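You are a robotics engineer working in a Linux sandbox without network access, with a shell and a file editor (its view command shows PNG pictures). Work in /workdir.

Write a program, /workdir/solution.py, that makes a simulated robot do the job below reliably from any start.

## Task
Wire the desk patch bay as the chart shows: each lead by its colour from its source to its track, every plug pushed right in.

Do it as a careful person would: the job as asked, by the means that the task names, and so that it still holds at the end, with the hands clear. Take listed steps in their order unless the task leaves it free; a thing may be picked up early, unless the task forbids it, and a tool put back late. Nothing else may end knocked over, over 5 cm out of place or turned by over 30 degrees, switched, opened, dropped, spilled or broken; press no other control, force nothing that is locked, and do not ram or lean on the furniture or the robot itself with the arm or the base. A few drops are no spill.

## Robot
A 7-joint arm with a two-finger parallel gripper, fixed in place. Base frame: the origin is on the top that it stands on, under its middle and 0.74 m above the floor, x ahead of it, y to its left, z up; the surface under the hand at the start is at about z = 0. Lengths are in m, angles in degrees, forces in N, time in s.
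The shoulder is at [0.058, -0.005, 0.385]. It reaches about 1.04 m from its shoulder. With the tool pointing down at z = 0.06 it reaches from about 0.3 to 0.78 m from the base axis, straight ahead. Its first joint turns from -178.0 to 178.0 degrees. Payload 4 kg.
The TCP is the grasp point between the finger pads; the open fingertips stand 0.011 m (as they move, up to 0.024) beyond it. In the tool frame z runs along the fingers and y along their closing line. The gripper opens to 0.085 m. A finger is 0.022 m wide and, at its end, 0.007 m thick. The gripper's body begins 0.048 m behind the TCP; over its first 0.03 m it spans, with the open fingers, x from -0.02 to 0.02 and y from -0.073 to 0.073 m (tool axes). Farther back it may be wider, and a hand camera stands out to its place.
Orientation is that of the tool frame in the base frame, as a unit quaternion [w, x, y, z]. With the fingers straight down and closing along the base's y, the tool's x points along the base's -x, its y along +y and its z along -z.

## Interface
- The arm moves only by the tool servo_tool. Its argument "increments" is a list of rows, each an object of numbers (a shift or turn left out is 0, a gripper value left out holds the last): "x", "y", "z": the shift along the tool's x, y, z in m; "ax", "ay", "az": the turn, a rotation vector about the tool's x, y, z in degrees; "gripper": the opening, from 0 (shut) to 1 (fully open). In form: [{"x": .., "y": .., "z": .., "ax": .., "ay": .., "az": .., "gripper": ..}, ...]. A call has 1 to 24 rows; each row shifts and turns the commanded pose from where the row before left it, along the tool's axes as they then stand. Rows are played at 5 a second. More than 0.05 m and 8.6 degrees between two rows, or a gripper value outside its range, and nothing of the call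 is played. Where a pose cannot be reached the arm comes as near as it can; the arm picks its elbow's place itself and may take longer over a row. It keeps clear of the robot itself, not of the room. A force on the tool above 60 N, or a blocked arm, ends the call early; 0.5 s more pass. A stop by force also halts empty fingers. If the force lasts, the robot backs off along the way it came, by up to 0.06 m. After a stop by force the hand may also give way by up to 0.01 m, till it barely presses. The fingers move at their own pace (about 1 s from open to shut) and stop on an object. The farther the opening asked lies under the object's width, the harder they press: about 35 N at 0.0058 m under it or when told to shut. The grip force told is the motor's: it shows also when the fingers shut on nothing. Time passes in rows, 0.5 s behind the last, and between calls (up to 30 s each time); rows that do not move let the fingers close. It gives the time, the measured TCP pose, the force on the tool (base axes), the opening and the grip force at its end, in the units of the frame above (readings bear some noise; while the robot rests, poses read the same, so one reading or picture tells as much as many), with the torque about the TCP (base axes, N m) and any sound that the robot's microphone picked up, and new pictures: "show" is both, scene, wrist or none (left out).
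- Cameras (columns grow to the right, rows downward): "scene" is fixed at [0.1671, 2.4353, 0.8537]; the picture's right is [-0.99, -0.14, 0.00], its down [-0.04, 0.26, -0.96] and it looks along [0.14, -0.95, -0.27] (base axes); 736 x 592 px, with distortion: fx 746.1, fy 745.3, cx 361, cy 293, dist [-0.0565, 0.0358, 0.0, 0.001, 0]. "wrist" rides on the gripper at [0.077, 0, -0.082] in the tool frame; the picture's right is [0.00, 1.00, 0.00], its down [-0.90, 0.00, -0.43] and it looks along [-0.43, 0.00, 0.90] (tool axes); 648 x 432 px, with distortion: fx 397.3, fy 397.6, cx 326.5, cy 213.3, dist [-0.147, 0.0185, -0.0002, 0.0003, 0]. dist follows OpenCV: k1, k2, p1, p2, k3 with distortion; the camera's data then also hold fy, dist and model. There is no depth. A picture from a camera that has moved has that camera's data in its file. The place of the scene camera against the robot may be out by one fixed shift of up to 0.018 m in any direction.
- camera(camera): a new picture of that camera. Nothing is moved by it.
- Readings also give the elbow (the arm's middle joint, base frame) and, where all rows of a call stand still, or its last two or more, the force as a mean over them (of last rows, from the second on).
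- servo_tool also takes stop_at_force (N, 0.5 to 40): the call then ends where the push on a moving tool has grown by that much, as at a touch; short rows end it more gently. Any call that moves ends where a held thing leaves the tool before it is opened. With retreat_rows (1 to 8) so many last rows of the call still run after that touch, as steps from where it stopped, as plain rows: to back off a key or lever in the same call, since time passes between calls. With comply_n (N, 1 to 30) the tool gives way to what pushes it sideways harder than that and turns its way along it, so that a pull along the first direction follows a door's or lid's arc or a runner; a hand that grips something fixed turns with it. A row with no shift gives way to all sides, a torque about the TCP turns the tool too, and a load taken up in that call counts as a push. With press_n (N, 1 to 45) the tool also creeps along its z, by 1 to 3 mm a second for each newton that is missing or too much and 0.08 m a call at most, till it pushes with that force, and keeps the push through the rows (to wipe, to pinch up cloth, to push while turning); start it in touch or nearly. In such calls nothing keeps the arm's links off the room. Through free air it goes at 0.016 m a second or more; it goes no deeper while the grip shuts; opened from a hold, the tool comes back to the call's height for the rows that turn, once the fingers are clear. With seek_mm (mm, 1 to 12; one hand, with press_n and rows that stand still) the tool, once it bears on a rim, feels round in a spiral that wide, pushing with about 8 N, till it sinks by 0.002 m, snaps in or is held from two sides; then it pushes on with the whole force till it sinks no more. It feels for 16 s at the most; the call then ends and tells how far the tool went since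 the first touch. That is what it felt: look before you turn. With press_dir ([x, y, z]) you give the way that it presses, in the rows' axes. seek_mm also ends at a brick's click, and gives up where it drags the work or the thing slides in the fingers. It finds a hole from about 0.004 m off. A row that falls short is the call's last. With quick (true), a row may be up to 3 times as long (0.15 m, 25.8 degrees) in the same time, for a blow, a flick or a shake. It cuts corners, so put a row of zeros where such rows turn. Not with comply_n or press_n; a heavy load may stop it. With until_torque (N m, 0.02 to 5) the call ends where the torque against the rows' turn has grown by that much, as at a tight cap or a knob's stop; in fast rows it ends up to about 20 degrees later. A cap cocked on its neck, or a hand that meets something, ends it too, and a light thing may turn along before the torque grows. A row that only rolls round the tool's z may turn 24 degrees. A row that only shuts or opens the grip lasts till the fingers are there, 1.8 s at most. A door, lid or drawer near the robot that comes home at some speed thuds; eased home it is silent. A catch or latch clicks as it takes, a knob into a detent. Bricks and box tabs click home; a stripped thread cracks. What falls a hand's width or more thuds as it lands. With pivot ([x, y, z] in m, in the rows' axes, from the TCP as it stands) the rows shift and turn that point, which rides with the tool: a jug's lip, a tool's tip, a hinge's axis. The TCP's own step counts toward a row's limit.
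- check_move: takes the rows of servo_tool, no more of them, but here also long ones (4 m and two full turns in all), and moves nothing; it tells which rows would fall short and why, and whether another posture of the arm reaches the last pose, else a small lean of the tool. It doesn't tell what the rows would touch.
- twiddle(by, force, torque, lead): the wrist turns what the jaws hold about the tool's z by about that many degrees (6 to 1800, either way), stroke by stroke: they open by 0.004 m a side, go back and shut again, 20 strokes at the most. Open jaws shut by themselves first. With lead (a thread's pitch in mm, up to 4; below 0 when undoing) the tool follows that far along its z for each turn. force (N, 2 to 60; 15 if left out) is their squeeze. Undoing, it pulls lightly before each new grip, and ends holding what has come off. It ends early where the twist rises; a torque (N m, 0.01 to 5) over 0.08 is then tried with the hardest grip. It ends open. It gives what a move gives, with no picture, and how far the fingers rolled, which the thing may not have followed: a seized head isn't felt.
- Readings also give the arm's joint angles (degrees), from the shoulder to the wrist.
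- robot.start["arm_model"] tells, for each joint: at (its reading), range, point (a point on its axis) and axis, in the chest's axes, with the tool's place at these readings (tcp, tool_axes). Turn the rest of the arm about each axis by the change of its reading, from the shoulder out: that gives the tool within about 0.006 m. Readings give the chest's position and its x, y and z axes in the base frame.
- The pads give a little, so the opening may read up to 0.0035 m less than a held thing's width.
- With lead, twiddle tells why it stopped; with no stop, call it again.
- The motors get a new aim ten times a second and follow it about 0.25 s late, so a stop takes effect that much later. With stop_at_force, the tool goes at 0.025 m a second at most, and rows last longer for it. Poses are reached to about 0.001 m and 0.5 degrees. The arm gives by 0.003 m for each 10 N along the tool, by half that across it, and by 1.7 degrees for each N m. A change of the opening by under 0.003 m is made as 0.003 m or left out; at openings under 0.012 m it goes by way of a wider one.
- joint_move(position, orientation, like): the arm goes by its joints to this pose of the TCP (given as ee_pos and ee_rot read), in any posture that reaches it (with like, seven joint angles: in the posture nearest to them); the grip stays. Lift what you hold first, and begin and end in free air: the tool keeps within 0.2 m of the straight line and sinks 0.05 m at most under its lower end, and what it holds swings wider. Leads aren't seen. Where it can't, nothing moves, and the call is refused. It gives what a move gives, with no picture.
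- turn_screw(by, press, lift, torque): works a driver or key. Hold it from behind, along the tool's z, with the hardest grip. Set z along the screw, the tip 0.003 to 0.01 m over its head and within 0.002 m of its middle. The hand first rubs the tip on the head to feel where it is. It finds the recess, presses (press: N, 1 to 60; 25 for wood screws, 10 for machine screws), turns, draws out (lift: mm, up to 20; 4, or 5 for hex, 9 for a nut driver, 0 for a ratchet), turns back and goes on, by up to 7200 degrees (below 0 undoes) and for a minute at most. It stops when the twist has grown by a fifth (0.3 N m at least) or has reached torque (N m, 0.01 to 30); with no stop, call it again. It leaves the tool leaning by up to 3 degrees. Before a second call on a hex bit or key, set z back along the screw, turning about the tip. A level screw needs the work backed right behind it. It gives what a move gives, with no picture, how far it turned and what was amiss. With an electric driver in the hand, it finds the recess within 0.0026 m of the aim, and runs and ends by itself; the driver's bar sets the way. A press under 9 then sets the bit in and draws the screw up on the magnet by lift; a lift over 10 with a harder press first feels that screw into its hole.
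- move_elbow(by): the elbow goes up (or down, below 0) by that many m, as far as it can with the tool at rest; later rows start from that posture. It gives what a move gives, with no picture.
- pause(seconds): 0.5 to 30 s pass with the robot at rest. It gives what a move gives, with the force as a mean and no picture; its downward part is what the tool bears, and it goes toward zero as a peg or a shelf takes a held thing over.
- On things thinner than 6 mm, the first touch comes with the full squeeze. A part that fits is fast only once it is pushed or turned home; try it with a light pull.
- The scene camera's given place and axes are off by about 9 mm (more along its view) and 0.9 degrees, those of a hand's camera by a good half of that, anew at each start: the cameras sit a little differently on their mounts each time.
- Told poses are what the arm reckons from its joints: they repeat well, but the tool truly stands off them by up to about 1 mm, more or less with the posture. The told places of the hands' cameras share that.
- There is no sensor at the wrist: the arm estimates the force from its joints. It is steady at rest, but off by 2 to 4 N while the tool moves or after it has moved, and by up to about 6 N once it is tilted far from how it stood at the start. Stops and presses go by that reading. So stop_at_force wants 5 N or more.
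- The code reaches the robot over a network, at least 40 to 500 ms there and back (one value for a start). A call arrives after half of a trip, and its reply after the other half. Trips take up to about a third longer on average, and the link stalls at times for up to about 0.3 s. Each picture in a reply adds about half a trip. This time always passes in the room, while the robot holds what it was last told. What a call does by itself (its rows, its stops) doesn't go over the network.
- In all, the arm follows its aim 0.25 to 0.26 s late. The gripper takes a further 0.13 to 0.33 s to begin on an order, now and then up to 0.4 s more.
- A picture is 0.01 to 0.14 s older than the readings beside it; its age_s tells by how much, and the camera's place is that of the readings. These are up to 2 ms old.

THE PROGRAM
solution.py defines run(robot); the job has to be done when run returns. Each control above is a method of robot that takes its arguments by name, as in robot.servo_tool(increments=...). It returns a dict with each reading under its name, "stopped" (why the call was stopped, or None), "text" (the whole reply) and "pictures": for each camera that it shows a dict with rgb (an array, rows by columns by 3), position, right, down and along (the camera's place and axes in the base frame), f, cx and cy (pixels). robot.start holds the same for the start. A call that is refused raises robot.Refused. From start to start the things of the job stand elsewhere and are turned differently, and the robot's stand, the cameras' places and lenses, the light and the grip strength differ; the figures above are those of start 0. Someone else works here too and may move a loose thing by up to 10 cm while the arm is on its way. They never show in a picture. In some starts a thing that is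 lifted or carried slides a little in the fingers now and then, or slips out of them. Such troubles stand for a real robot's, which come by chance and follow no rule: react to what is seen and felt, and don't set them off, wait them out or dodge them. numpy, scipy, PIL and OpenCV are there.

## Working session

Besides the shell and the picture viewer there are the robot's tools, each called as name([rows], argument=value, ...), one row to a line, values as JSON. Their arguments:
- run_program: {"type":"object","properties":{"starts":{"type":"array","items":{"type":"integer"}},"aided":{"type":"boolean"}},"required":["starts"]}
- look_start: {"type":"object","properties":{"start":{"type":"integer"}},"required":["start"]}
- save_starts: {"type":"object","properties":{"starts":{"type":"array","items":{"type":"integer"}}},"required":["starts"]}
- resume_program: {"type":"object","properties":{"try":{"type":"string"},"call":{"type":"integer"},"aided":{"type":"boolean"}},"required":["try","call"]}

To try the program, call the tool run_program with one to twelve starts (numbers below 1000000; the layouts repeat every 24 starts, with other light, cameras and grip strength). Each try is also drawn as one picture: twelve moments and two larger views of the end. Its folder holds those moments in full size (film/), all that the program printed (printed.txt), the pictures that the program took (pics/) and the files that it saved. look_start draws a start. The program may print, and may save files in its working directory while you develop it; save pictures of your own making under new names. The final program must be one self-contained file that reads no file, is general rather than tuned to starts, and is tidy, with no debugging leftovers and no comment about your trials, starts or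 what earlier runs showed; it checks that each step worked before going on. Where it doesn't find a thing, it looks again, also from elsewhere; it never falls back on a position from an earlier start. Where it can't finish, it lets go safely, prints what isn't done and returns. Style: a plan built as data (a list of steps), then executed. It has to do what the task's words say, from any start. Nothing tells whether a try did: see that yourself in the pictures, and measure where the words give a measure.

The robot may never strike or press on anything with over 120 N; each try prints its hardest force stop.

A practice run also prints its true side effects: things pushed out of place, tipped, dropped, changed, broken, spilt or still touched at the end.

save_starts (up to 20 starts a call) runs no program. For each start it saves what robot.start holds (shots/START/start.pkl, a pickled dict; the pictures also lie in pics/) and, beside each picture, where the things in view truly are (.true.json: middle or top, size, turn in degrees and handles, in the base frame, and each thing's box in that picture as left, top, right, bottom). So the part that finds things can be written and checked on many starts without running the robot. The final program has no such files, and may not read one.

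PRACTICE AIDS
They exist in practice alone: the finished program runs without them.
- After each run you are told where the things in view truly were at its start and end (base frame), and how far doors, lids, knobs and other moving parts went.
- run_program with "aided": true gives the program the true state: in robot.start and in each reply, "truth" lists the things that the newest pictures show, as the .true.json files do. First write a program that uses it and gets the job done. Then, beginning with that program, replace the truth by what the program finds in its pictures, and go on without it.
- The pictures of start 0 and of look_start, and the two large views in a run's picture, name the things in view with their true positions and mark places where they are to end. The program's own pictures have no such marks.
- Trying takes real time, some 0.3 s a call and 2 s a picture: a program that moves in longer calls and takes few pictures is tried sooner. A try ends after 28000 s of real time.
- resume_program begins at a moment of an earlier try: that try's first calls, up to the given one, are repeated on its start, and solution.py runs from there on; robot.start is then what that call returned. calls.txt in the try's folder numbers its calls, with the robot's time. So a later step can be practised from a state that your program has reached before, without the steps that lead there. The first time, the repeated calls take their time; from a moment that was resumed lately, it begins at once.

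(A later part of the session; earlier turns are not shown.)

```bash
cd /workdir && ls && wc -l src/*.py && cat build.sh ev.sh lg.sh && cat src/a_geom.py src/b_arm.py
```

```text
__pycache__
build.sh
core.py
dev.py
e1.py
e2.py
e3.py
ed.py
ev.sh
exp0.py
exp1.py
exp2.py
exp3.py
exp4.py
exp5.py
exp6.py
exp7.py
exp8.py
exp_base.py
kin0.py
lg.sh
lib0.py
mont.py
pics
runs
shots
solution.py
src
src_v1
src_v2
start0
t1.py
t10.py
t11.py
t12.py
t13.py
t14.py
t15.py
t16.py
t17.py
t18.py
t19.py
t2.py
t20.py
t21.py
t22.py
t23.py
t3.py
t4.py
t5.py
t6.py
t7.py
t8.py
t9.py
trace.py
v
  212 src/a_geom.py
  196 src/b_arm.py
  136 src/c_bay.py
   58 src/d_chart.py
  299 src/e_sight.py
  189 src/g_room.py
  322 src/h_plan.py
  416 src/i_job.py
 1828 total
#!/bin/bash
# usage: build.sh [extra files]  -> solution.py
cat src/[a-y]_*.py > core.py
cat core.py "$@" > solution.py
python3 -m py_compile solution.py
#!/bin/bash
# one line per step: failures only
for s in "$@"; do f=$(ls -d runs/*_start$s/log.txt | tail -1); echo == $f
python3 - $f <<'P'
import sys,re
out=[];last=None
for l in open(sys.argv[1]):
    m=re.match(r' *([\d.]+) #(\d+) (.*)',l)
    if not m:
        if 'Error' in l or 'line' in l: out.append('\n'+l.strip()[:150])
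        continue
    n,t=m[2],m[3]
    if re.match(r'> (first_end|second_end|mend)',t): w=t.split();out.append('\n#%s %s %s:'%(n,w[1][0:3],w[2]))
    elif re.match(r'> (fetch|straighten|nudge|pull|sweep|clear)',t): out.append(' '+t.split()[1])
    elif t[0]=="!" and len(t.split())>2:
        msg=t.split(' ',2)[2][:70]
        out.append(' [#%s %s]'%(n,msg))
    elif t.startswith('STOP') and 'force on the tool changed' in t: out.append(' seek')
    elif t.startswith('STOP') and 'it sank' not in t: out.append(' STOP#%s(%s)'%(n,t.split(':',1)[-1][1:40]))
    elif t.startswith('SOUND'): out.append(' '+t[:40])
    elif t.startswith('proud'): out.append(' p'+t.split()[1])
seen=set()
for line in ''.join(out).split('\n'):
    k=re.sub(r'#\d+|red|yellow|green|blue|white|orange','',line)
    if '[' in k and k in seen: continue
    seen.add(k)
    if line: print(line)
P
done
#!/bin/bash
# usage: lg.sh [start] -> condensed log of the last run of that start
f=$(ls -d runs/*_start${1:-*}/log.txt | tail -1); echo $f
grep -v ' view ' $f | awk '/survey_the_table/{s=1} /first_end/{s=0} !s' | cut -c1-${W:-200}
"""Wires the desk patch bay as its chart shows, with the hand camera alone."""
import itertools

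import cv2
import numpy as np
from scipy import ndimage
from scipy.optimize import least_squares, linear_sum_assignment
from scipy.spatial import cKDTree
from scipy.spatial.transform import Rotation

UP = np.array([0.0, 0.0, 1.0])


# ---------------------------------------------------------------- geometry

def unit(v):
    v = np.asarray(v, float)
    return v / np.maximum(np.linalg.norm(v, axis=-1, keepdims=True), 1e-12)


def flat(v):
    return np.asarray(v, float) * [1.0, 1.0, 0.0]


def heading(degrees):
    a = np.radians(degrees)
    return np.stack([np.cos(a), np.sin(a), np.zeros_like(a)], -1)


def bearing(v):
    return np.degrees(np.arctan2(v[..., 1], v[..., 0]))


def wrap(degrees):
    return (degrees + 180.0) % 360.0 - 180.0


def between(a, b):
    return np.degrees(np.arccos(np.clip(np.sum(unit(a) * unit(b), -1), -1.0, 1.0)))


def turn(axis, degrees):
    return Rotation.from_rotvec(unit(axis) * np.radians(degrees)).as_matrix()


def axes(z, x_hint):
    """Rotation matrices with the given z and with x as near to x_hint as it can be."""
    z = unit(z)
    x = unit(x_hint - z * np.sum(z * x_hint, -1, keepdims=True))
    z = np.broadcast_to(z, x.shape)
    return np.stack([x, np.cross(z, x), z], -1)


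class Pose:
    """A place p and axes R (as columns) in the base frame."""

    def __init__(self, p, R):
        self.p, self.R = np.asarray(p, float), np.asarray(R, float)

    def __matmul__(self, other):
        return Pose(self.p + self.R @ other.p, self.R @ other.R)

    def __add__(self, shift):
        return Pose(self.p + shift, self.R)

    def inverse(self):
        return Pose(-self.R.T @ self.p, self.R.T)

    def out(self, points):
        return np.asarray(points, float) @ self.R.T + self.p

    def into(self, points):
        return (np.asarray(points, float) - self.p) @ self.R

    def angle_to(self, other):
        return np.degrees(np.arccos(np.clip((np.sum(self.R * other.R) - 1) / 2, -1.0, 1.0)))

    def toward(self, other, step, angle):
        """Evenly spaced poses from here (left out) to other, at most step and angle apart."""
        count = int(max(1, np.ceil(np.linalg.norm(other.p - self.p) / step),
                        np.ceil(self.angle_to(other) / angle)))
        parts = np.arange(1, count + 1)[:, None] / count
        spins = Rotation.from_rotvec(parts * Rotation.from_matrix(self.R.T @ other.R).as_rotvec())
        return [Pose(self.p + t * (other.p - self.p), self.R @ r)
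                for t, r in zip(parts, spins.as_matrix())]


def along_path(poses, step, angle):
    """The poses of a path, its first included, filled in to the given spacing."""
    return [poses[0]] + [p for a, b in zip(poses, poses[1:]) for p in a.toward(b, step, angle)]


def stacked(poses):
    return np.array([q.p for q in poses]), np.array([q.R for q in poses])


class Box:
    def __init__(self, low, high, pose=None):
        low, high = np.array(low, float), np.array(high, float)
        self.middle, self.half = (low + high) / 2, np.abs(high - low) / 2
        self.pose = pose or Pose(np.zeros(3), np.eye(3))

    def distance(self, points):
        over = np.abs(self.pose.into(points) - self.middle) - self.half
        return np.linalg.norm(np.maximum(over, 0), axis=-1) + np.minimum(over.max(-1), 0)

    def edges(self, spacing):
        """Points along the twelve edges."""
        ticks = [np.linspace(-1, 1, int(np.ceil(2 * h / spacing)) + 1) for h in self.half]
        grid = np.array(list(itertools.product(*ticks)))
        grid = grid[(np.abs(grid) == 1).sum(1) >= 2]
        return self.pose.out(self.middle + grid * self.half)

    def hides(self, eye, points):
        """Whether the box lies on the way from eye to each of the points."""
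        start = self.pose.into(eye) - self.middle
        way = self.pose.into(points) - self.middle - start
        way = np.where(np.abs(way) < 1e-9, 1e-9, way)
        a, b = (-self.half - start) / way, (self.half - start) / way
        near, far = np.minimum(a, b).max(-1), np.maximum(a, b).min(-1)
        return (near < far) & (far > 0) & (near < 1)


# ---------------------------------------------------------------- pictures

class Lens:
    """The hand camera: its optics, and how it truly sits against its told place."""

    def __init__(self, picture, tool):
        self.focal = np.array([picture["f"], picture.get("fy", picture["f"])], float)
        self.centre = np.array([picture["cx"], picture["cy"]], float)
        self.dist = np.array(picture.get("dist", np.zeros(5)), float)
        self.size = np.array(picture["rgb"].shape[1::-1])
        self.told_mount = tool.inverse() @ self.told(picture)
        self.error = Pose(np.zeros(3), np.eye(3))

    @staticmethod
    def told(picture):
        R = np.column_stack([picture["right"], picture["down"], picture["along"]])
        return Pose(picture["position"], Rotation.from_matrix(R).as_matrix())

    @property
    def mount(self):
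        return self.told_mount @ self.error

    def pixels(self, points):
        """Pixels of points in the camera's frame; those behind or far aside land off the picture."""
        depth = np.maximum(points[..., 2], 1e-4)
        x, y = points[..., 0] / depth, points[..., 1] / depth
        r2 = x * x + y * y
        k1, k2, p1, p2, k3 = self.dist
        gain = 1 + r2 * (k1 + r2 * (k2 + r2 * k3))
        bent = np.stack([x * gain + 2 * p1 * x * y + p2 * (r2 + 2 * x * x),
                         y * gain + p1 * (r2 + 2 * y * y) + 2 * p2 * x * y], -1)
        return np.where(r2[..., None] < 3.0, bent * self.focal + self.centre, -1e3)

    def rays(self, pixels):
        """Directions in the camera's frame, scaled to a depth of one."""
        pixels = np.asarray(pixels, float)
        matrix = np.diag([*self.focal, 1.0])
        matrix[:2, 2] = self.centre
        xy = cv2.undistortPointsIter(pixels.reshape(-1, 1, 2), matrix, self.dist, None, None,
                                     (cv2.TERM_CRITERIA_COUNT, 20, 0)).reshape(pixels.shape)
        return np.concatenate([xy, np.ones_like(xy[..., :1])], -1)

    def holds(self, pixels, border=0):
        return np.all((pixels >= border) & (pixels <= self.size - 1 - border), -1)


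def sample(image, pixels):
    """The image's values at any array of pixels, interpolated."""
    pixels = np.asarray(pixels, np.float32)
    rows = pixels.reshape(-1, pixels.shape[-2] if pixels.ndim > 2 else 1, 2)
    parts = [cv2.remap(image, rows[i:i + 30000], None, cv2.INTER_LINEAR)
             for i in range(0, len(rows), 30000)]
    return np.concatenate(parts).reshape(pixels.shape[:-1] + image.shape[2:])


class View:
    """One picture of the hand camera."""

    def __init__(self, lens, picture, tool, gap):
        self.lens, self.tool, self.gap = lens, tool, gap
        self.told = lens.told(picture)
        self.image = np.array(picture["rgb"], np.uint8)
        self.grey = self.rgb.mean(2)
        self.layers = {}

    @property
    def rgb(self):
        return self.image.astype(np.float32)

    @property
    def camera(self):
        return self.told @ self.lens.error

    def pixels(self, points):
        return self.lens.pixels(self.camera.into(points))

    def rays(self, pixels):
        return self.lens.rays(pixels) @ self.camera.R.T

    def on_level(self, pixels, z):
        eye, rays = self.camera.p, self.rays(pixels)
        return eye + rays * (z - eye[2]) / np.minimum(rays[..., 2:], -1e-3)


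def level_grid(frame, xs, ys, z=0.0):
    """A grid of points in a frame's x-y plane, with rows along y."""
    x, y = np.meshgrid(xs, ys)
    return frame.out(np.stack([x, y, np.full_like(x, z)], -1))


# ---------------------------------------------------------------- the robot

FULL_GAP = 0.085
PAD_HALF = 0.011
PAD_END = 0.025


class Halted(Exception):
    """A step did not work; it may be tried again."""


def hand_boxes(gap):
    """The hand's shape in the tool frame at an opening, the two pads first."""
    g = gap / 2
    end = PAD_END - 0.057 * (1 - np.sqrt(1 - ((g - 0.006) / 0.057) ** 2))
    back = end - PAD_END
    sides = [((-PAD_HALF, g, end - 0.037), (PAD_HALF, g + 0.007, end)),
             ((-0.009, g + 0.007, end - 0.04), (0.009, g + 0.013, end - 0.006)),
             ((-0.015, g, back - 0.036), (0.015, g + 0.031, back - 0.013)),
             ((-0.019, g, -0.078), (0.019, 0.062 + g / 4, back - 0.036))]
    boxes = [Box(np.multiply(low, (1, s, 1)), np.multiply(high, (1, s, 1)))
             for low, high in sides for s in (1, -1)]
    camera = Pose((0.08, 0, -0.092), turn((0, 1, 0), -25.5))
    return boxes + [Box((-0.019, -0.043, -0.1), (0.019, 0.043, -0.048)),
                    Box((-0.056, -0.018, -0.121), (-0.03, 0.018, -0.082)),
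                    Box((-0.016, -0.022, -0.021), (0.016, 0.022, 0.019), camera),
                    Box((-0.06, -0.008, -0.005), (0, 0.008, 0.005), camera),
                    Box((0.03, -0.05, -0.166), (0.079, 0.05, -0.141)),
                    Box((-0.038, -0.026, -0.26), (0.038, 0.026, -0.1)),
                    Box((-0.026, -0.038, -0.26), (0.026, 0.038, -0.1)),
                    Box((-0.046, -0.046, -0.355), (0.046, 0.046, -0.26))]


class Joints:
    """A close model of the arm: a ball joint, an elbow and another ball joint."""

    SWIVELS = np.arange(-60.0, 61.0, 10.0)

    def __init__(self, start):
        model = start["arm_model"]
        points = np.array(model["point"]) + start["chest position"]
        tcp = np.array(model["tcp"]) + start["chest position"]
        self.shoulder = np.append(points[0, :2], points[1, 2])
        self.upper, self.lower, self.hand = (
            np.linalg.norm(a - b) for a, b in
            ((points[3], points[1]), (points[5], points[3]), (tcp, points[5])))
        self.low, self.high = np.array(model["range"], float).T

    def solve(self, p, R):
        """Joint angles by pose, elbow swivel and wrist flip, and the reach to spare by pose."""
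        span = p - self.hand * R[:, :, 2] - self.shoulder
        length = np.linalg.norm(span, axis=1)
        spare = self.upper + self.lower - length
        line = unit(span)
        length = np.clip(length, self.upper - self.lower + 1e-3, self.upper + self.lower - 1e-4)
        ahead = (self.upper ** 2 - self.lower ** 2 + length ** 2) / (2 * length)
        above = unit(UP - line * line[:, 2:])
        swivel = np.radians(self.SWIVELS)[None, :, None]
        aside = above[:, None] * np.cos(swivel) + np.cross(line, above)[:, None] * np.sin(swivel)
        elbow = (line * ahead[:, None])[:, None] + aside * np.sqrt(
            self.upper ** 2 - ahead ** 2)[:, None, None]
        upper, lower = unit(elbow), unit((line * length[:, None])[:, None] - elbow)
        hinge = unit(np.cross(upper, lower))
        lean = np.where(np.sum(flat(upper) * np.cross(hinge, UP), -1) < 0, -1.0, 1.0)
        q1 = bearing(upper * lean[..., None])
        q2 = lean * between(upper, UP)
        pivot = heading(q1 + 90)
        q3 = np.degrees(np.arctan2(np.sum(np.cross(hinge, pivot) * upper, -1),
                                   np.sum(hinge * pivot, -1)))
        forearm = np.stack([np.cross(hinge, lower), hinge, lower], -2)
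        wrist = forearm @ (R * [-1.0, -1.0, 1.0])[:, None]
        q5 = -np.degrees(np.arctan2(wrist[..., 1, 2], wrist[..., 0, 2]))
        q6 = np.degrees(np.arccos(np.clip(wrist[..., 2, 2], -1, 1)))
        q7 = -np.degrees(np.arctan2(wrist[..., 2, 1], -wrist[..., 2, 0]))
        arm = [q1, q2, q3, between(upper, lower)]
        return np.stack([np.stack(arm + [q5, q6, q7], -1),
                         np.stack(arm + [wrap(q5 + 180), -q6, wrap(q7 + 180)], -1)], 2), spare

    def ease(self, p, R):
        """How comfortably each pose is reached, in degrees to spare; below zero it is not."""
        q, spare = self.solve(p, R)
        slack = np.minimum(q - self.low, self.high - q)[..., 0, [1, 3, 5]].min(-1)
        slack = (slack - np.maximum(np.abs(self.SWIVELS) - 30, 0) / 3).max(1)
        return np.minimum(slack - 3, (spare - 0.008) * 1000)

    def costs(self, p, R):
        """The joint angles and their cost, by pose, swivel and flip; 100 or more is out of reach."""
        q, spare = self.solve(p, R)
        slack = np.minimum(q - self.low, self.high - q)
        stretch = np.maximum(1 - spare / 0.06, 0) ** 2 + 100.0 * (spare < 0.008)
        return q, (np.sum(np.maximum(1 - slack / [40, 20, 40, 15, 60, 20, 60], 0) ** 2, -1)
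                   + (self.SWIVELS[:, None] / 60) ** 2 + stretch[:, None, None]
                   + 100.0 * (slack.min(-1) < 2))

    def strain(self, p, R, flipped=None):
        """By pose: the cost of its best posture, with a little more for a flip of the wrist."""
        cost = self.costs(p, R)[1].min(1)
        if flipped is not None:
            cost[:, int(not flipped)] += 1.0
        return cost.min(1)

    def postures(self, path):
        """Postures at a path's first pose from which the joints can follow it, the best first."""
        q, cost = self.costs(*stacked(along_path(path, 0.03, 8)))
        q, cost = q.reshape(len(q), -1, 7), cost.reshape(len(q), -1)
        cost = np.where(cost < 100, cost / 4, cost)
        total = cost[-1]
        for i in range(len(q) - 2, -1, -1):
            jump = np.abs(q[i][:, None] - q[i + 1][None])[..., 3:].max(-1)
            total = cost[i] + np.min(total + (jump / 45) ** 2 + 100.0 * (jump > 75), 1)
        order = [k for k in np.argsort(total + 3 * cost[0]) if total[k] < 100]
        firsts = {k % 2: k for k in reversed(order)}
        return [q[0, k] for k in sorted(firsts.values(), key=order.index)]


class Arm:
    """Moves the tool by poses in the base frame, and takes the hand camera's pictures."""

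    def __init__(self, robot):
        self.robot = robot
        self.note(robot.start)
        self.joints = Joints(robot.start)
        self.lens = Lens(robot.start["pictures"]["wrist"], self.pose)

    def note(self, reply):
        w, x, y, z = reply["ee_rot"]
        self.pose = Pose(reply["ee_pos"], Rotation.from_quat([x, y, z, w]).as_matrix())
        self.gap = reply["finger_gap"]
        self.force = np.array(reply["wrist_force"], float)
        self.angles = np.array(reply["joint angles"], float)
        return reply

    @staticmethod
    def rows(poses):
        rows = []
        for a, b in zip(poses, poses[1:]):
            step = a.inverse() @ b
            values = [*step.p, *Rotation.from_matrix(step.R).as_rotvec(degrees=True)]
            rows.append(dict(zip(("x", "y", "z", "ax", "ay", "az"), map(float, values))))
        return rows

    def servo(self, rows, **options):
        return self.note(self.robot.servo_tool(increments=rows, **options))

    def follow(self, path, step=0.04, angle=8.0, **options):
        """Goes through the poses; returns why it was stopped, or None."""
        rows = self.rows(along_path([self.pose, *path], step, angle))
        for i in range(0, len(rows), 24):
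            stopped = self.servo(rows[i:i + 24], **options)["stopped"]
            if stopped:
                return stopped
        return None

    def move(self, path, **options):
        stopped = self.follow(path, **options)
        if stopped:
            raise Halted(f"a move was stopped: {stopped}")

    def shift(self, by, step=0.01, **options):
        """Shifts the commanded pose, which under load is not the measured one."""
        return self.follow([self.pose + by], step, **options)

    def can_follow(self, path):
        poses = along_path([self.pose, *path], 0.5, 90)
        while len(poses) > 25:
            detours = [a.angle_to(b) + 200 * np.linalg.norm(a.p - b.p) for a, b in zip(poses, poses[2:])]
            del poses[1 + int(np.argmin(detours))]
        try:
            return "every row is in reach" in self.robot.check_move(increments=self.rows(poses))["text"]
        except self.robot.Refused:
            return False

    def swing(self, pose, posture):
        """Goes by the joints to a pose in a posture."""
        x, y, z, w = Rotation.from_matrix(pose.R).as_quat().tolist()
        like = np.clip(posture, self.joints.low, self.joints.high).tolist()
        try:
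            self.note(self.robot.joint_move(position=pose.p.tolist(), orientation=[w, x, y, z],
                                            like=like))
        except self.robot.Refused:
            return False
        return True

    def open_to(self, gap):
        return self.servo([{"gripper": float(np.clip(gap / FULL_GAP, 0, 1))}])

    def look(self, wait=1):
        reply = self.servo([{"x": 0.0}] * wait, show="wrist")
        return View(self.lens, reply["pictures"]["wrist"], self.pose, self.gap)

    def aimed(self, eye, target, up):
        """The tool's pose that puts the camera at eye, on target, with up at the picture's top."""
        down, left, along = axes(np.subtract(target, eye), -np.asarray(up, float)).T
        return Pose(eye, np.column_stack([-left, down, along])) @ self.lens.mount.inverse()
```

```bash
cd /workdir && cat src/g_room.py src/h_plan.py
```

```text
# ---------------------------------------------------------------- free room and routes

PLATE = Box((-0.15, -0.22, 0.065), (0.12, 0.22, 0.1))
DANGLE = 0.35


class Room:
    """What the hand has to keep clear of: solids, standing plugs, and the cables between them."""

    def __init__(self, arm):
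        self.arm = arm
        shoulder = arm.joints.shoulder
        self.solids = {"plate": PLATE,
                       "column": Box(flat(shoulder) - [0.05, 0.05, 0], shoulder + [0.05, 0.05, 0.06])}
        self.pegs, self.cords = {}, {}
        self.shapes = {}
        self.front = np.zeros(3)

    def shape(self, gap):
        """The hand's boxes, and points on the outlines of its fingers and of the rest."""
        key = round(gap, 3)
        if key not in self.shapes:
            boxes = hand_boxes(key)
            self.shapes[key] = boxes, [np.concatenate([box.edges(0.012) for box in part])
                                       for part in (boxes[:4], boxes[4:])]
        return self.shapes[key]

    def clearance(self, p, R, gap):
        """By pose: the room round the fingers (the table left out), and round the rest of the hand."""
        result = []
        for k, outline in enumerate(self.shape(gap)[1]):
            points = outline @ R.transpose(0, 2, 1) + p[:, None]
            least = points[..., 2].min(1) if k else np.full(len(p), 1.0)
            for solid in self.solids.values():
                least = np.minimum(least, solid.distance(points).min(1))
            result.append(least)
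        if "chart" in self.solids:
            joints = self.arm.joints
            wrist = p - joints.hand * R[:, :, 2]
            forearm = wrist + np.multiply.outer((0.0, 0.08, 0.16), unit(joints.shoulder + UP * 0.2 - wrist))
            result[1] = np.minimum(result[1], self.solids["chart"].distance(forearm).min(0) - 0.065)
        return result

    def distances(self, p, R, gap, things):
        """By pose and by point of these things: its distance from the hand."""
        points = np.concatenate([[UP * 9.0], *things])
        local = (points - p[:, None]) @ R
        return np.min([box.distance(local) for box in self.shape(gap)[0]], 0)

    def brush(self, p, R, gap):
        """By pose: how much the hand is in the way of the cables."""
        return np.sqrt(ramp(self.distances(p, R, gap, self.cords.values()), 0.015, -0.01).sum(1) + 1) - 1

    def passable(self, path, gap, hang):
        p, R = stacked(along_path(path, 0.025, 8))
        ease = self.arm.joints.ease(p, R)
        if ease.min() < min(0.0, ease[0] - 2, ease[-1] - 2):
            return False
        leads = [*self.pegs.values(), *self.cords.values()]
        rooms = [(np.minimum(np.minimum(*self.clearance(p, R, gap)), p[:, 2] - PAD_END), 0.025),
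                 (self.distances(p, R, gap, leads).min(1), 0.035)]
        if hang:
            below = p[:, None] - UP * np.linspace(0.05, hang - 0.06, 10)[:, None]
            near = [solid.distance(below).min(1) for solid in self.solids.values()]
            near += [cKDTree(points).query(below)[0].min(1) for points in leads]
            rooms.append((np.min(near, 0), 0.09))
        return all(room.min() >= min(margin, room[0] - 0.004, room[-1] - 0.004) for room, margin in rooms)

    def eased(self, path):
        """The path with the hand leaning in or out where the arm would not reach it well."""
        joints, leans = self.arm.joints, np.arange(-40, 41, 10)
        options = [Pose(pose.p, turn(np.cross(UP, pose.p - joints.shoulder), lean) @ pose.R)
                   for pose in path for lean in leans]
        cost = joints.strain(*stacked(options)).reshape(len(path), -1) + np.abs(leans) / 20
        return [options[k * len(leans) + best] for k, best in enumerate(cost.argmin(1))]

    def raised(self, pose, height, hang=0.0):
        """The pose lifted to a height, and drawn in or out to where the arm reaches it well.

        With a dangling lead the hand also comes upright, as far as the wrist allows.
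        """
        joints = self.arm.joints
        pose = pose + UP * max(height - pose.p[2], 0.0)
        if hang:
            down = unit(unit(flat(pose.p - joints.shoulder)) * 0.55 * ramp(height, 0.42, 0.6) - UP)
            pose = Pose(pose.p, turn(np.cross(pose.R[:, 2], down), between(pose.R[:, 2], down)) @ pose.R)
        wrist = pose.p - joints.hand * pose.R[:, 2] - joints.shoulder
        near, far = (np.sqrt(max(r ** 2 - wrist[2] ** 2, 0.03)) for r in (0.36, 0.69))
        out = np.linalg.norm(wrist[:2])
        pose = pose + unit(flat(wrist)) * (np.clip(out, near, far) - out)
        return pose if joints.ease(*stacked([pose]))[0] > 2 else self.eased([pose])[0]

    def arc(self, start, goal, long_way):
        """Poses from start to goal that carry the wrist round the robot and turn the hand evenly."""
        joints = self.arm.joints

        def parts(pose):
            wrist = pose.p - joints.hand * pose.R[:, 2] - joints.shoulder
            R = turn(UP, -bearing(wrist)) @ pose.R
            tilt = unit(np.cross(-UP, R[:, 2])) * between(-UP, R[:, 2])
            yaw = bearing(Rotation.from_rotvec(-tilt, degrees=True).apply(R[:, 0]))
            return np.array([bearing(wrist), yaw, *tilt, np.linalg.norm(wrist[:2]), wrist[2]])

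        first = parts(start)
        change = parts(goal) - first
        change[:2] = wrap(change[:2])
        change[1] -= 360 * np.sign(change[1]) * long_way
        count = max(int(np.abs(change[:5]).max() // 30) + 1, 4)
        poses = []
        for v in first + np.arange(1, count + 1)[:, None] / count * change:
            R = (turn(UP, v[0]) @ Rotation.from_rotvec(v[2:5], degrees=True).as_matrix()
                 @ axes(-UP, heading(v[1])))
            wrist = joints.shoulder + heading(v[0]) * v[5] + UP * v[6]
            poses.append(Pose(wrist + joints.hand * R[:, 2], R))
        return poses

    def routes(self, start, goal, gap, hang):
        """Free paths from start to goal: one for each way round that the hand may turn."""
        shapes = [(height, 0.0) for height in (0.0, 0.16, 0.3, 0.42)]
        if hang:
            shapes = itertools.product(hang + np.array([0.04, 0.11, 0.18, 0.25]), (0.0, 0.08, 0.16))
        for long_way, options in zip((False, True), itertools.tee(shapes)):
            for height, bow in options:
                a, b = (self.raised(q, height, hang) if height else q for q in (start, goal))
                arc = self.arc(a, b, long_way)
                arc = [pose + self.front * bow * np.sin(np.pi * (k + 1) / len(arc)) for k, pose in enumerate(arc)]
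                if self.passable([start, a, *arc, goal], gap, hang):
                    yield [a, *arc, goal]
                    break

    def travel(self, goal, then=(), hang=0.0):
        """Goes to goal in a posture from which the poses in then can be followed.

        hang is the length of what dangles from the hand.
        """
        arm = self.arm
        height = 0.6 if hang else 0.42
        perch = self.raised(goal, height, hang)
        for posture in [None, *arm.joints.postures([perch, goal, *then])]:
            if posture is not None and not (self.rise(height, hang) and arm.swing(perch, posture)):
                continue
            for route in self.routes(arm.pose, goal, arm.gap, hang):
                if arm.can_follow([*route, *then]):
                    arm.move(route, step=0.025 if hang else 0.045)
                    if np.linalg.norm(arm.pose.p - goal.p) < 0.02 and arm.pose.angle_to(goal) < 4:
                        return True
        return False

    def rise(self, height, hang=0.0):
        arm = self.arm
        top = self.raised(arm.pose, height, hang)
        for path in ([arm.pose, top], [arm.pose, arm.pose + UP * 0.08, top]):
            if self.passable(path, arm.gap, 0.0):
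                arm.move(path[1:], step=0.03)
                return True
        return False

    def onward(self, grip, path):
        """The poses from a grip to the end of a path, with a dangling lead and in one posture."""
        for route in self.routes(grip.lifted, path[0], 2 * grip.radius, DANGLE):
            poses = [grip.lifted, *route, *path[1:]]
            if self.arm.joints.postures([grip.before, grip.pose, *poses]):
                return poses
        return None

    def viewpoints(self, target, distances, elevations):
        """Free and reachable tool poses that see target above the fingers, the nearest first."""
        arm = self.arm
        poses = []
        for distance, elevation, side, roll in itertools.product(
                distances, np.radians(elevations), np.arange(0.0, 360.0, 30.0), np.arange(0.0, 360.0, 45.0)):
            way = heading(side) * np.cos(elevation) + UP * np.sin(elevation)
            eye, up = target + way * distance, turn(way, roll) @ -unit(heading(side) - way * (way @ heading(side)))
            if not any(solid.hides(eye, target + way * 0.02) for solid in self.solids.values()):
                poses.append(arm.aimed(eye, target - up * distance * 0.15, up))
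        if not poses:
            return []
        p, R = stacked(poses)
        strain = arm.joints.strain(p, R, arm.angles[5] < 0)
        keep = np.flatnonzero((strain < 3) & (p[:, 2] > 0.08) & (R[:, 2, 2] < -0.4))
        cost = (strain + np.linalg.norm(p - arm.pose.p, axis=1) / 0.5
                + [pose.angle_to(arm.pose) / 120 for pose in poses])
        keep = keep[np.argsort(cost[keep])][:250]
        if len(keep):
            room = np.minimum(np.minimum(*self.clearance(p[keep], R[keep], arm.gap)),
                              self.distances(p[keep], R[keep], arm.gap, self.cords.values()).min(1))
            keep = keep[room > 0.04]
        return [poses[k] for k in keep]

# ---------------------------------------------------------------- grips and carries

OPEN = 0.028
RELEASE = 0.024
HOVER = 0.012
REST = 0.24
LEAN = 45.0
PLUG_ANGLES = (30, 35, 40, 45, 50, 55)


def plug_bite(height):
    """How far the pads reach past a plug's axis: to the ground if that is near."""
    return max(height - 0.0006, 0.0057) if height < 0.014 else 0.008


class Grip:
    """A tool pose that pinches a plug or a piece of cable, and what it costs."""

    def __init__(self, plug, side, angle, bite, flip=False, radius=PLUG_RADIUS):
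        """The hand comes from `side`, at `angle` to the plug, and reaches `bite` past its axis."""
        sin, cos = np.sin(np.radians(angle)), np.cos(np.radians(angle))
        R = axes(plug.way * cos - side * sin, plug.way * sin + side * cos)
        corner = np.array([-PAD_HALF * np.sign(cos), 0.0, PAD_END])
        p = plug.at(-0.005 * np.sign(cos)) - side * bite - R @ corner
        self.pose = Pose(p, R * [-1, -1, 1] if flip else R)
        self.plug, self.side, self.angle, self.bite, self.flip = plug, side, angle, bite, flip
        self.held = plug.moved(self.pose.inverse())
        self.radius, self.cost = radius, 0.0

    @property
    def before(self):
        return self.pose + (self.side * 0.04 - self.pose.R[:, 2] * 0.03)

    @property
    def lifted(self):
        return self.pose + UP * 0.06

    @property
    def drop_height(self):
        """How high the held thing's middle is let go, with all of it just over the table."""
        return max(self.radius, self.bite) + 0.003 + TIP * abs(self.plug.way[2])

    def fitted(self, plug):
        """The same grip for a corrected plug."""
        side = unit(self.side - plug.way * (self.side @ plug.way))
        bite = plug_bite(plug.middle[2]) if plug.middle[2] < 0.02 else self.bite
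        return Grip(plug, side, self.angle, bite, self.flip)


def held_at(angle):
    """A plug in the tool's frame, as a grip at this angle takes it off the table."""
    return Grip(Plug(UP, heading(0.0)), UP, angle, plug_bite(PLUG_RADIUS)).held


def upright(held, facing, tip, lean=0.0):
    """The tool's pose that holds a plug straight down, the fingers leaning toward `facing`.

    With lean, the plug's boot is tipped toward `facing`, so that the cable hangs on that side.
    """
    R = (turn(np.cross(UP, facing), lean) @ axes(-UP, -facing)
         @ axes(held.way, np.array([1.0, 0.0, -1.0])).T)
    return Pose(tip - R @ held.at(TIP), R)


def wrapping(facing, way):
    """The cost of a cable that leaves the hand this way: behind the fingers it winds round them."""
    return (np.maximum(between(facing, way) - 60, 0) / 30) ** 2


class Planner:
    CELL = 0.005

    def __init__(self, room, sight):
        self.room, self.sight = room, sight
        self.joints, self.bay = room.arm.joints, sight.bay
        self.back = self.bay.R[:, 1]
        self.known, self.shunned = {}, []
        self.taken = self.fan = None

    def map_table(self, views, but):
        ticks = np.arange(-0.75, 0.75, self.CELL)
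        self.taken = ~self.sight.bare(views, level_grid(self.bay, ticks, ticks, 0.002 - BAY_HEIGHT), but)
        self.known.clear()

    def clutter(self, points):
        """Whether anything but bare table is under these points."""
        cells = np.clip(np.rint((self.bay.into(points) + 0.75) / self.CELL), 0, len(self.taken) - 1)
        return self.taken[cells[..., 1].astype(int), cells[..., 0].astype(int)] | (
            PLATE.distance(flat(points) + UP * 0.08) < 0.03)

    def strip(self, start, way, length, width):
        """The share of a strip of the table that is not bare."""
        return self.clutter(level_grid(Pose(start, axes(UP, way)), np.arange(0.0, length, 0.007),
                                       np.arange(-width / 2, width / 2, 0.007))).mean()

    def crowding(self, p, R, gap, margin, but=None):
        """By pose: a cost for what is near the hand, and 100 or more for what is in its way."""
        room = self.room
        fingers, body = room.clearance(p, R, gap)
        pegs = room.distances(p, R, gap, [v for k, v in room.pegs.items() if k != but]).min(1) - PLUG_RADIUS
        return (100.0 * ((fingers < margin) | (body < 0.008) | (pegs < 0.003))
                + ramp(body, 0.03, 0.008) + ramp(pegs, 0.012, 0.003) + room.brush(p, R, gap))

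    def priced(self, grips, gap, views):
        """The grips that can be taken, the cheapest first."""
        if not grips:
            return []
        p, R = stacked([grip.pose for grip in grips])
        before = stacked([grip.before for grip in grips])[0]
        cost = np.maximum(self.joints.strain(p, R), self.joints.strain(before, R)) + [g.cost for g in grips]
        keep = np.argsort(cost)[:min(np.sum(cost < 100), 400)]
        if not len(keep):
            return []
        grips, p, R, before, cost = [grips[k] for k in keep], p[keep], R[keep], before[keep], cost[keep]
        cost += self.crowding(p, R, gap, 0.0003) + self.crowding(before, R, gap, 0.003) / 2
        ends = np.array(list(itertools.product((-PAD_HALF, 0.0, PAD_HALF), (-0.007, 0.0, 0.007), (-1, 1))))
        ends = np.column_stack([ends[:, 0], ends[:, 2] * (gap / 2 + 0.004 + ends[:, 1]), np.full(18, PAD_END)])
        ends = ends @ R.transpose(0, 2, 1) + p[:, None]
        cost += 100.0 * (ends[..., 2].min(1) < -0.0015)
        if views:
            low = ends[..., 2] < 0.012
            cost += 3 * np.sum(~self.sight.bare(views, flat(ends) + UP * 0.002) & low, 1) / (low.sum(1) + 0.1)
        for pose in self.shunned:
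            cost += 3.0 * ((np.linalg.norm(p - pose.p, axis=1) < 0.02) & (R[:, :, 2] @ pose.R[:, 2] > 0.9))
        for grip, value in zip(grips, cost):
            grip.cost = value
        return sorted((grip for grip in grips if grip.cost < 50), key=lambda grip: grip.cost)

    def plug_grips(self, plug, views, angles=PLUG_ANGLES, flips=(False,)):
        top = axes(plug.way, UP + self.back * 1e-3)[:, 0]
        height = plug.middle[2] - self.sight.ground(plug.middle)
        rolls = (0,) if height < 0.014 else np.arange(-180, 180, 20)
        grips = [Grip(plug, turn(plug.way, roll) @ top, angle, plug_bite(height), flip)
                 for roll, angle, flip in itertools.product(rolls, angles, flips)]
        return self.priced([grip for grip in grips if grip.pose.R[2, 2] < -0.3], OPEN, views)

    def any_grips(self, plugs, pieces, views):
        """Grips that are good enough to move a lead: on a plug from any side, or on the cable."""
        angles, flips = range(30, 151, 15), (False, True)
        grips = []
        for piece, skew, angle, flip in itertools.product(pieces, range(-36, 37, 18), angles, flips):
            skewed = Plug(piece.middle, turn(UP, skew) @ piece.way)
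            grips.append(Grip(skewed, UP, angle, CABLE_RADIUS + 0.001, flip, CABLE_RADIUS))
            grips[-1].cost = 1.5 + abs(angle - 90) / 60 + (skew / 36) ** 2 + 2 * (1 - piece.score)
        grips = self.priced(grips, OPEN, views)
        grips += [grip for plug in plugs for grip in self.plug_grips(plug, views, angles, flips)]
        return sorted(grips, key=lambda grip: grip.cost)

    def entries(self, socket, held):
        """(cost, facing) for the ways to hold a plug over a socket, the cheapest first."""
        facings = heading(bearing(self.back) + np.arange(0.0, 360.0, 10.0))
        p, R = stacked([upright(held, facing, self.bay.out(SOCKETS[socket])) for facing in facings])
        cost = np.maximum(self.joints.strain(p - UP * SHAFT, R), self.joints.strain(p + UP * 0.12, R))
        cost += self.crowding(p - UP * SHAFT, R, RELEASE, 0.001, socket)
        cost += np.mean([self.crowding(p + UP * rise, R, RELEASE, 0.001, socket) for rise in (0.0, 0.04)], 0)
        return sorted(((c, f) for c, f in zip(cost, facings) if c < 30), key=lambda entry: entry[0])

    def carry_cost(self, held, path):
        """The cost of what is near the hand and its plug on a path, and of the arm's strain."""
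        p, R = stacked(along_path(path, 0.03, 15))
        plug = held.at(np.linspace(0.0, TIP, 4)) @ R.transpose(0, 2, 1) + p[:, None]
        near = cKDTree(np.concatenate([[UP * 9.0], *self.room.cords.values()])).query(plug)[0].min(1)
        return (self.crowding(p, R, 2 * PLUG_RADIUS, 0.003).max() + self.joints.strain(p, R).max()
                + ramp(near, 0.02, 0.005).sum() / 2)

    def descent(self, held, mouth, facing, top):
        """From the carrying height down to just above a socket, while the plug comes upright."""
        return [*self.room.eased([upright(held, facing, flat(mouth) + UP * top, LEAN),
                             upright(held, facing, flat(mouth) + UP * min(top - 0.03, 0.14), LEAN / 3)]),
                upright(held, facing, mouth + UP * 0.05), upright(held, facing, mouth + UP * HOVER)]

    def orbits(self, start, goal, track, height):
        """(cost, path) that take a tethered plug round its track toward goal, the hand upright.

        The cost is that of the twist that this puts into the cable.
        """
        anchor = flat(self.bay.out(SOCKETS[track]))
        first, last = flat(start.p) - anchor, flat(goal.p) - anchor
        yaw = bearing(start.R[:, 1]) + 90
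        turned = wrap(bearing(goal.R[:, 1]) + 90 - bearing(last) - yaw + bearing(first))
        radii = (min(np.linalg.norm(first), 0.13), 0.07, min(np.linalg.norm(last), 0.13))
        swing = wrap(bearing(last) - bearing(first))
        for swing in [swing] + [swing - 360 * np.sign(swing)] * bool(abs(swing) > 120):
            path = [Pose(anchor + heading(bearing(first) + swing * t) * np.interp(t, (0, 0.4, 1), radii)
                         + UP * max(height - 0.04 * (t == 0), start.p[2]),
                         axes(-UP, heading(yaw + (swing + turned) * t))) for t in np.arange(6) / 6]
            yield (((turned - swing) / 120) ** 2,
                   [start + (UP * 0.04 - unit(first) * 0.01), *self.room.eased(path)])

    def crossings(self, start, held, track, source, facing):
        """(cost, path) that take a tethered plug over the cables to its source, the cheapest first."""
        options = []
        for top in (0.13, 0.17, 0.21):
            descent = self.descent(held, self.bay.out(SOCKETS[source]), facing, top)
            for cost, path in self.orbits(start, descent[-1], track, top + 0.05):
                options.append((cost + self.carry_cost(held, path + descent[:2]) + 8 * top, path + descent))
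        return sorted((option for option in options if option[0] < 50), key=lambda option: option[0])

    def returns(self, start, grip, track):
        """Paths that lay a tethered plug back at its rest, the cheapest first."""
        options = []
        for degrees, height in itertools.product((0, 10, -10), (0.1, 0.16, 0.22)):
            rest = self.rest(track, self.fan[track] + degrees)
            laid = Grip(rest, UP, grip.angle, 0.0, grip.flip).pose + UP * 0.002
            above = laid + (UP * 0.05 - rest.way * 0.02)
            for cost, path in self.orbits(start, laid, track, height):
                path += [above, laid]
                options.append((cost / 3 + self.carry_cost(grip.held, path) + 4 * height + abs(degrees) / 10, path))
        return [path for cost, path in sorted(options, key=lambda option: option[0]) if cost < 50]

    def to_second(self, plug, views, track, source):
        """(cost, grip, facing, path) for a lead's second plug, the cheapest first."""
        anchor = self.bay.out(SOCKETS[track])
        home = anchor - self.bay.out(SOCKETS[source])
        pairs = []
        for grip in self.plug_grips(plug, views):
            entries = [(cost + wrapping(facing, home) + between(facing, -self.back) / 60, facing)
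                       for cost, facing in self.entries_at(source, grip.angle)]
            grip.cost += wrapping(np.cross(UP, grip.pose.R[:, 1]), flat(plug.middle - anchor))
            pairs += [(grip.cost + cost + abs(grip.angle - 42) / 30, grip, facing)
                      for cost, facing in sorted(entries, key=lambda entry: entry[0])[:6:2]]
        plans = []
        for cost, grip, facing in sorted(pairs, key=lambda pair: pair[0])[:16]:
            for extra, path in self.crossings(grip.pose, grip.held, track, source, facing):
                if self.joints.postures([grip.before, grip.pose, *path]):
                    plans.append((cost + extra, grip, facing, path))
                    break
            if len(plans) == 5:
                break
        return sorted(plans, key=lambda plan: plan[0])

    def entries_at(self, socket, angle):
        key = (socket, angle)
            self.known[key] = self.entries(socket, held_at(angle))

    def rest(self, track, degrees):
        """A lead's second plug as it waits on the table, so many degrees off the bay's front."""
        way = turn(UP, degrees) @ -self.back
        return Plug(flat(self.bay.out(SOCKETS[track])) + way * REST + UP * PLUG_RADIUS, way)

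    def litter(self, rest):
        return self.strip(rest.at(-0.1), rest.way, 0.17, 0.07)

    def rest_cost(self, track, rest):
        """The cost of laying a plug at a rest, and of gripping it there if it lies a little askew."""
        plugs = [Plug(rest.at(-0.015), turn(UP, skew) @ rest.way) for skew in (-12, 12)]
        again = np.mean([min([grip.cost for grip in self.plug_grips(plug, (), (40, 50))], default=12)
                         for plug in plugs])
        entries = [(cost + wrapping(facing, rest.way), facing) for cost, facing in self.entries_at(track, 45)]
        cost, facing = min(entries, key=lambda entry: entry[0], default=(0.0, rest.way))
        path = self.laying(held_at(45), track, facing, rest)[:-2]
        return again + cost + min(self.carry_cost(held_at(45), path), 12) + 20 * self.litter(rest)

    def spread_fan(self):
        """Chooses for each track the way in which its lead is laid out, side by side with the rest."""
        angles, fans, before = np.arange(-90.0, 91.0, 7.5), [(0.0, [])], None
        for column in range(6):
            rests = [self.rest((TRACK, column), degrees) for degrees in angles]
            options = []
            for degrees, rest in zip(angles, rests):
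                apart = [np.cross(q.way, rest.middle - q.middle)[2] for q in before] if before else [1.0]
                costs = [cost + 8 * ramp(gap, 0.085, 0.0) ** 2 for (cost, _), gap in zip(fans, apart)]
                best = int(np.argmin(costs))
                options.append((costs[best] + self.rest_cost((TRACK, column), rest) + (degrees / 60) ** 2,
                                fans[best][1] + [degrees]))
            fans, before = options, rests
        self.fan = {(TRACK, column): degrees for column, degrees in enumerate(min(fans)[1])}

    def rests(self, track):
        """(cost, plug) for the places near the planned one where a second plug may wait."""
        rests = [(self.rest(track, self.fan[track] + off), off) for off in (0, 7, -7, 15, -15, 25, -25)]
        return [(self.rest_cost(track, rest) + (off / 10) ** 2, rest) for rest, off in rests]

    def laying(self, held, socket, facing, rest):
        """The path that lays a dangling plug down at its rest and ends over the other one's socket."""
        mouth = self.bay.out(SOCKETS[socket])
        yaw = wrap(bearing(facing) - bearing(rest.way))
        stops = ((0.26, 0.3, 0.0, LEAN), (0.21, 0.21, 0.0, LEAN), (0.14, 0.135, 0.1, LEAN),
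                 (0.07, 0.115, 0.4, LEAN), (0.035, 0.11, 0.8, 25))
        path = [upright(held, turn(UP, yaw * part) @ rest.way, flat(mouth) + rest.way * out + UP * height, lean)
                for out, height, part, lean in stops]
        return self.room.eased(path) + [upright(held, facing, mouth + UP * rise) for rise in (0.045, HOVER)]

    def to_first(self, held, socket, rests, entries):
        """(cost, facing, rest, path) for a lead's first plug, the cheapest first."""
        pairs = [(cost + extra + wrapping(facing, rest.way) + between(facing, rest.way) / 60, facing, rest)
                 for cost, facing in entries for extra, rest in rests]
        plans = []
        for cost, facing, rest in sorted(pairs, key=lambda pair: pair[0])[:40:2]:
            path = self.laying(held, socket, facing, rest)
            cost += self.carry_cost(held, path[:-2])
            if cost < 80 and self.joints.postures(path):
                plans.append((cost, facing, rest, path))
                if len(plans) == 4:
                    break
        return sorted(plans, key=lambda plan: plan[0])

    def lanes(self, grip, track):
        """Paths that lay a gripped lead out on bare table, where a plug is then easily taken."""
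        by_plug = grip.radius == PLUG_RADIUS
        angle = np.median([a for a in PLUG_ANGLES if self.entries_at(track, a)] or [45])
        ends = level_grid(self.bay, np.arange(-0.45, 0.46, 0.05), np.arange(-0.3, 0.2, 0.04), -BAY_HEIGHT)
        ends = flat(ends.reshape(-1, 3))
        ends = ends[~self.clutter(ends[:, None] + 0.04 * heading(np.arange(0.0, 360.0, 30.0))).any(1)]
        lanes = []
        for way, twist in itertools.product(heading(np.arange(0.0, 360.0, 22.5)), (180,) if by_plug else (90, -90)):
            spin = turn(UP, bearing(way) + twist - bearing(grip.plug.way))
            laid = Pose(spin @ (grip.pose.p - grip.plug.middle) + UP * grip.drop_height, spin @ grip.pose.R)
            later = [Plug(way * length + UP * PLUG_RADIUS, turn(UP, skew) @ way) for length, skew in
                     (((0, 170), (0, 190)) if by_plug else itertools.product((0.15, 0.22), (-25, 25)))]
            poses = [laid, laid + (way * 0.33 + UP * 0.36), *(Grip(q, UP, angle, 0.0057).pose for q in later)]
            strain = np.max([self.joints.strain(ends + q.p, np.tile(q.R, (len(ends), 1, 1))) for q in poses], 0)
            for end, cost in zip(ends[strain < 3], strain[strain < 3]):
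                clutter = self.strip(end - way * 0.08, way, 0.48 if by_plug else 0.4, 0.13)
                if clutter < 0.1:
                    lanes.append((cost + 30 * clutter, [pose + end for pose in poses]))
        lanes = [(cost + self.crowding(*stacked(poses), OPEN, 0.0003).max(), poses[1::-1])
                 for cost, poses in sorted(lanes, key=lambda lane: lane[0])[:80]]
        return [path for cost, path in sorted(lanes, key=lambda lane: lane[0]) if cost < 50]
```

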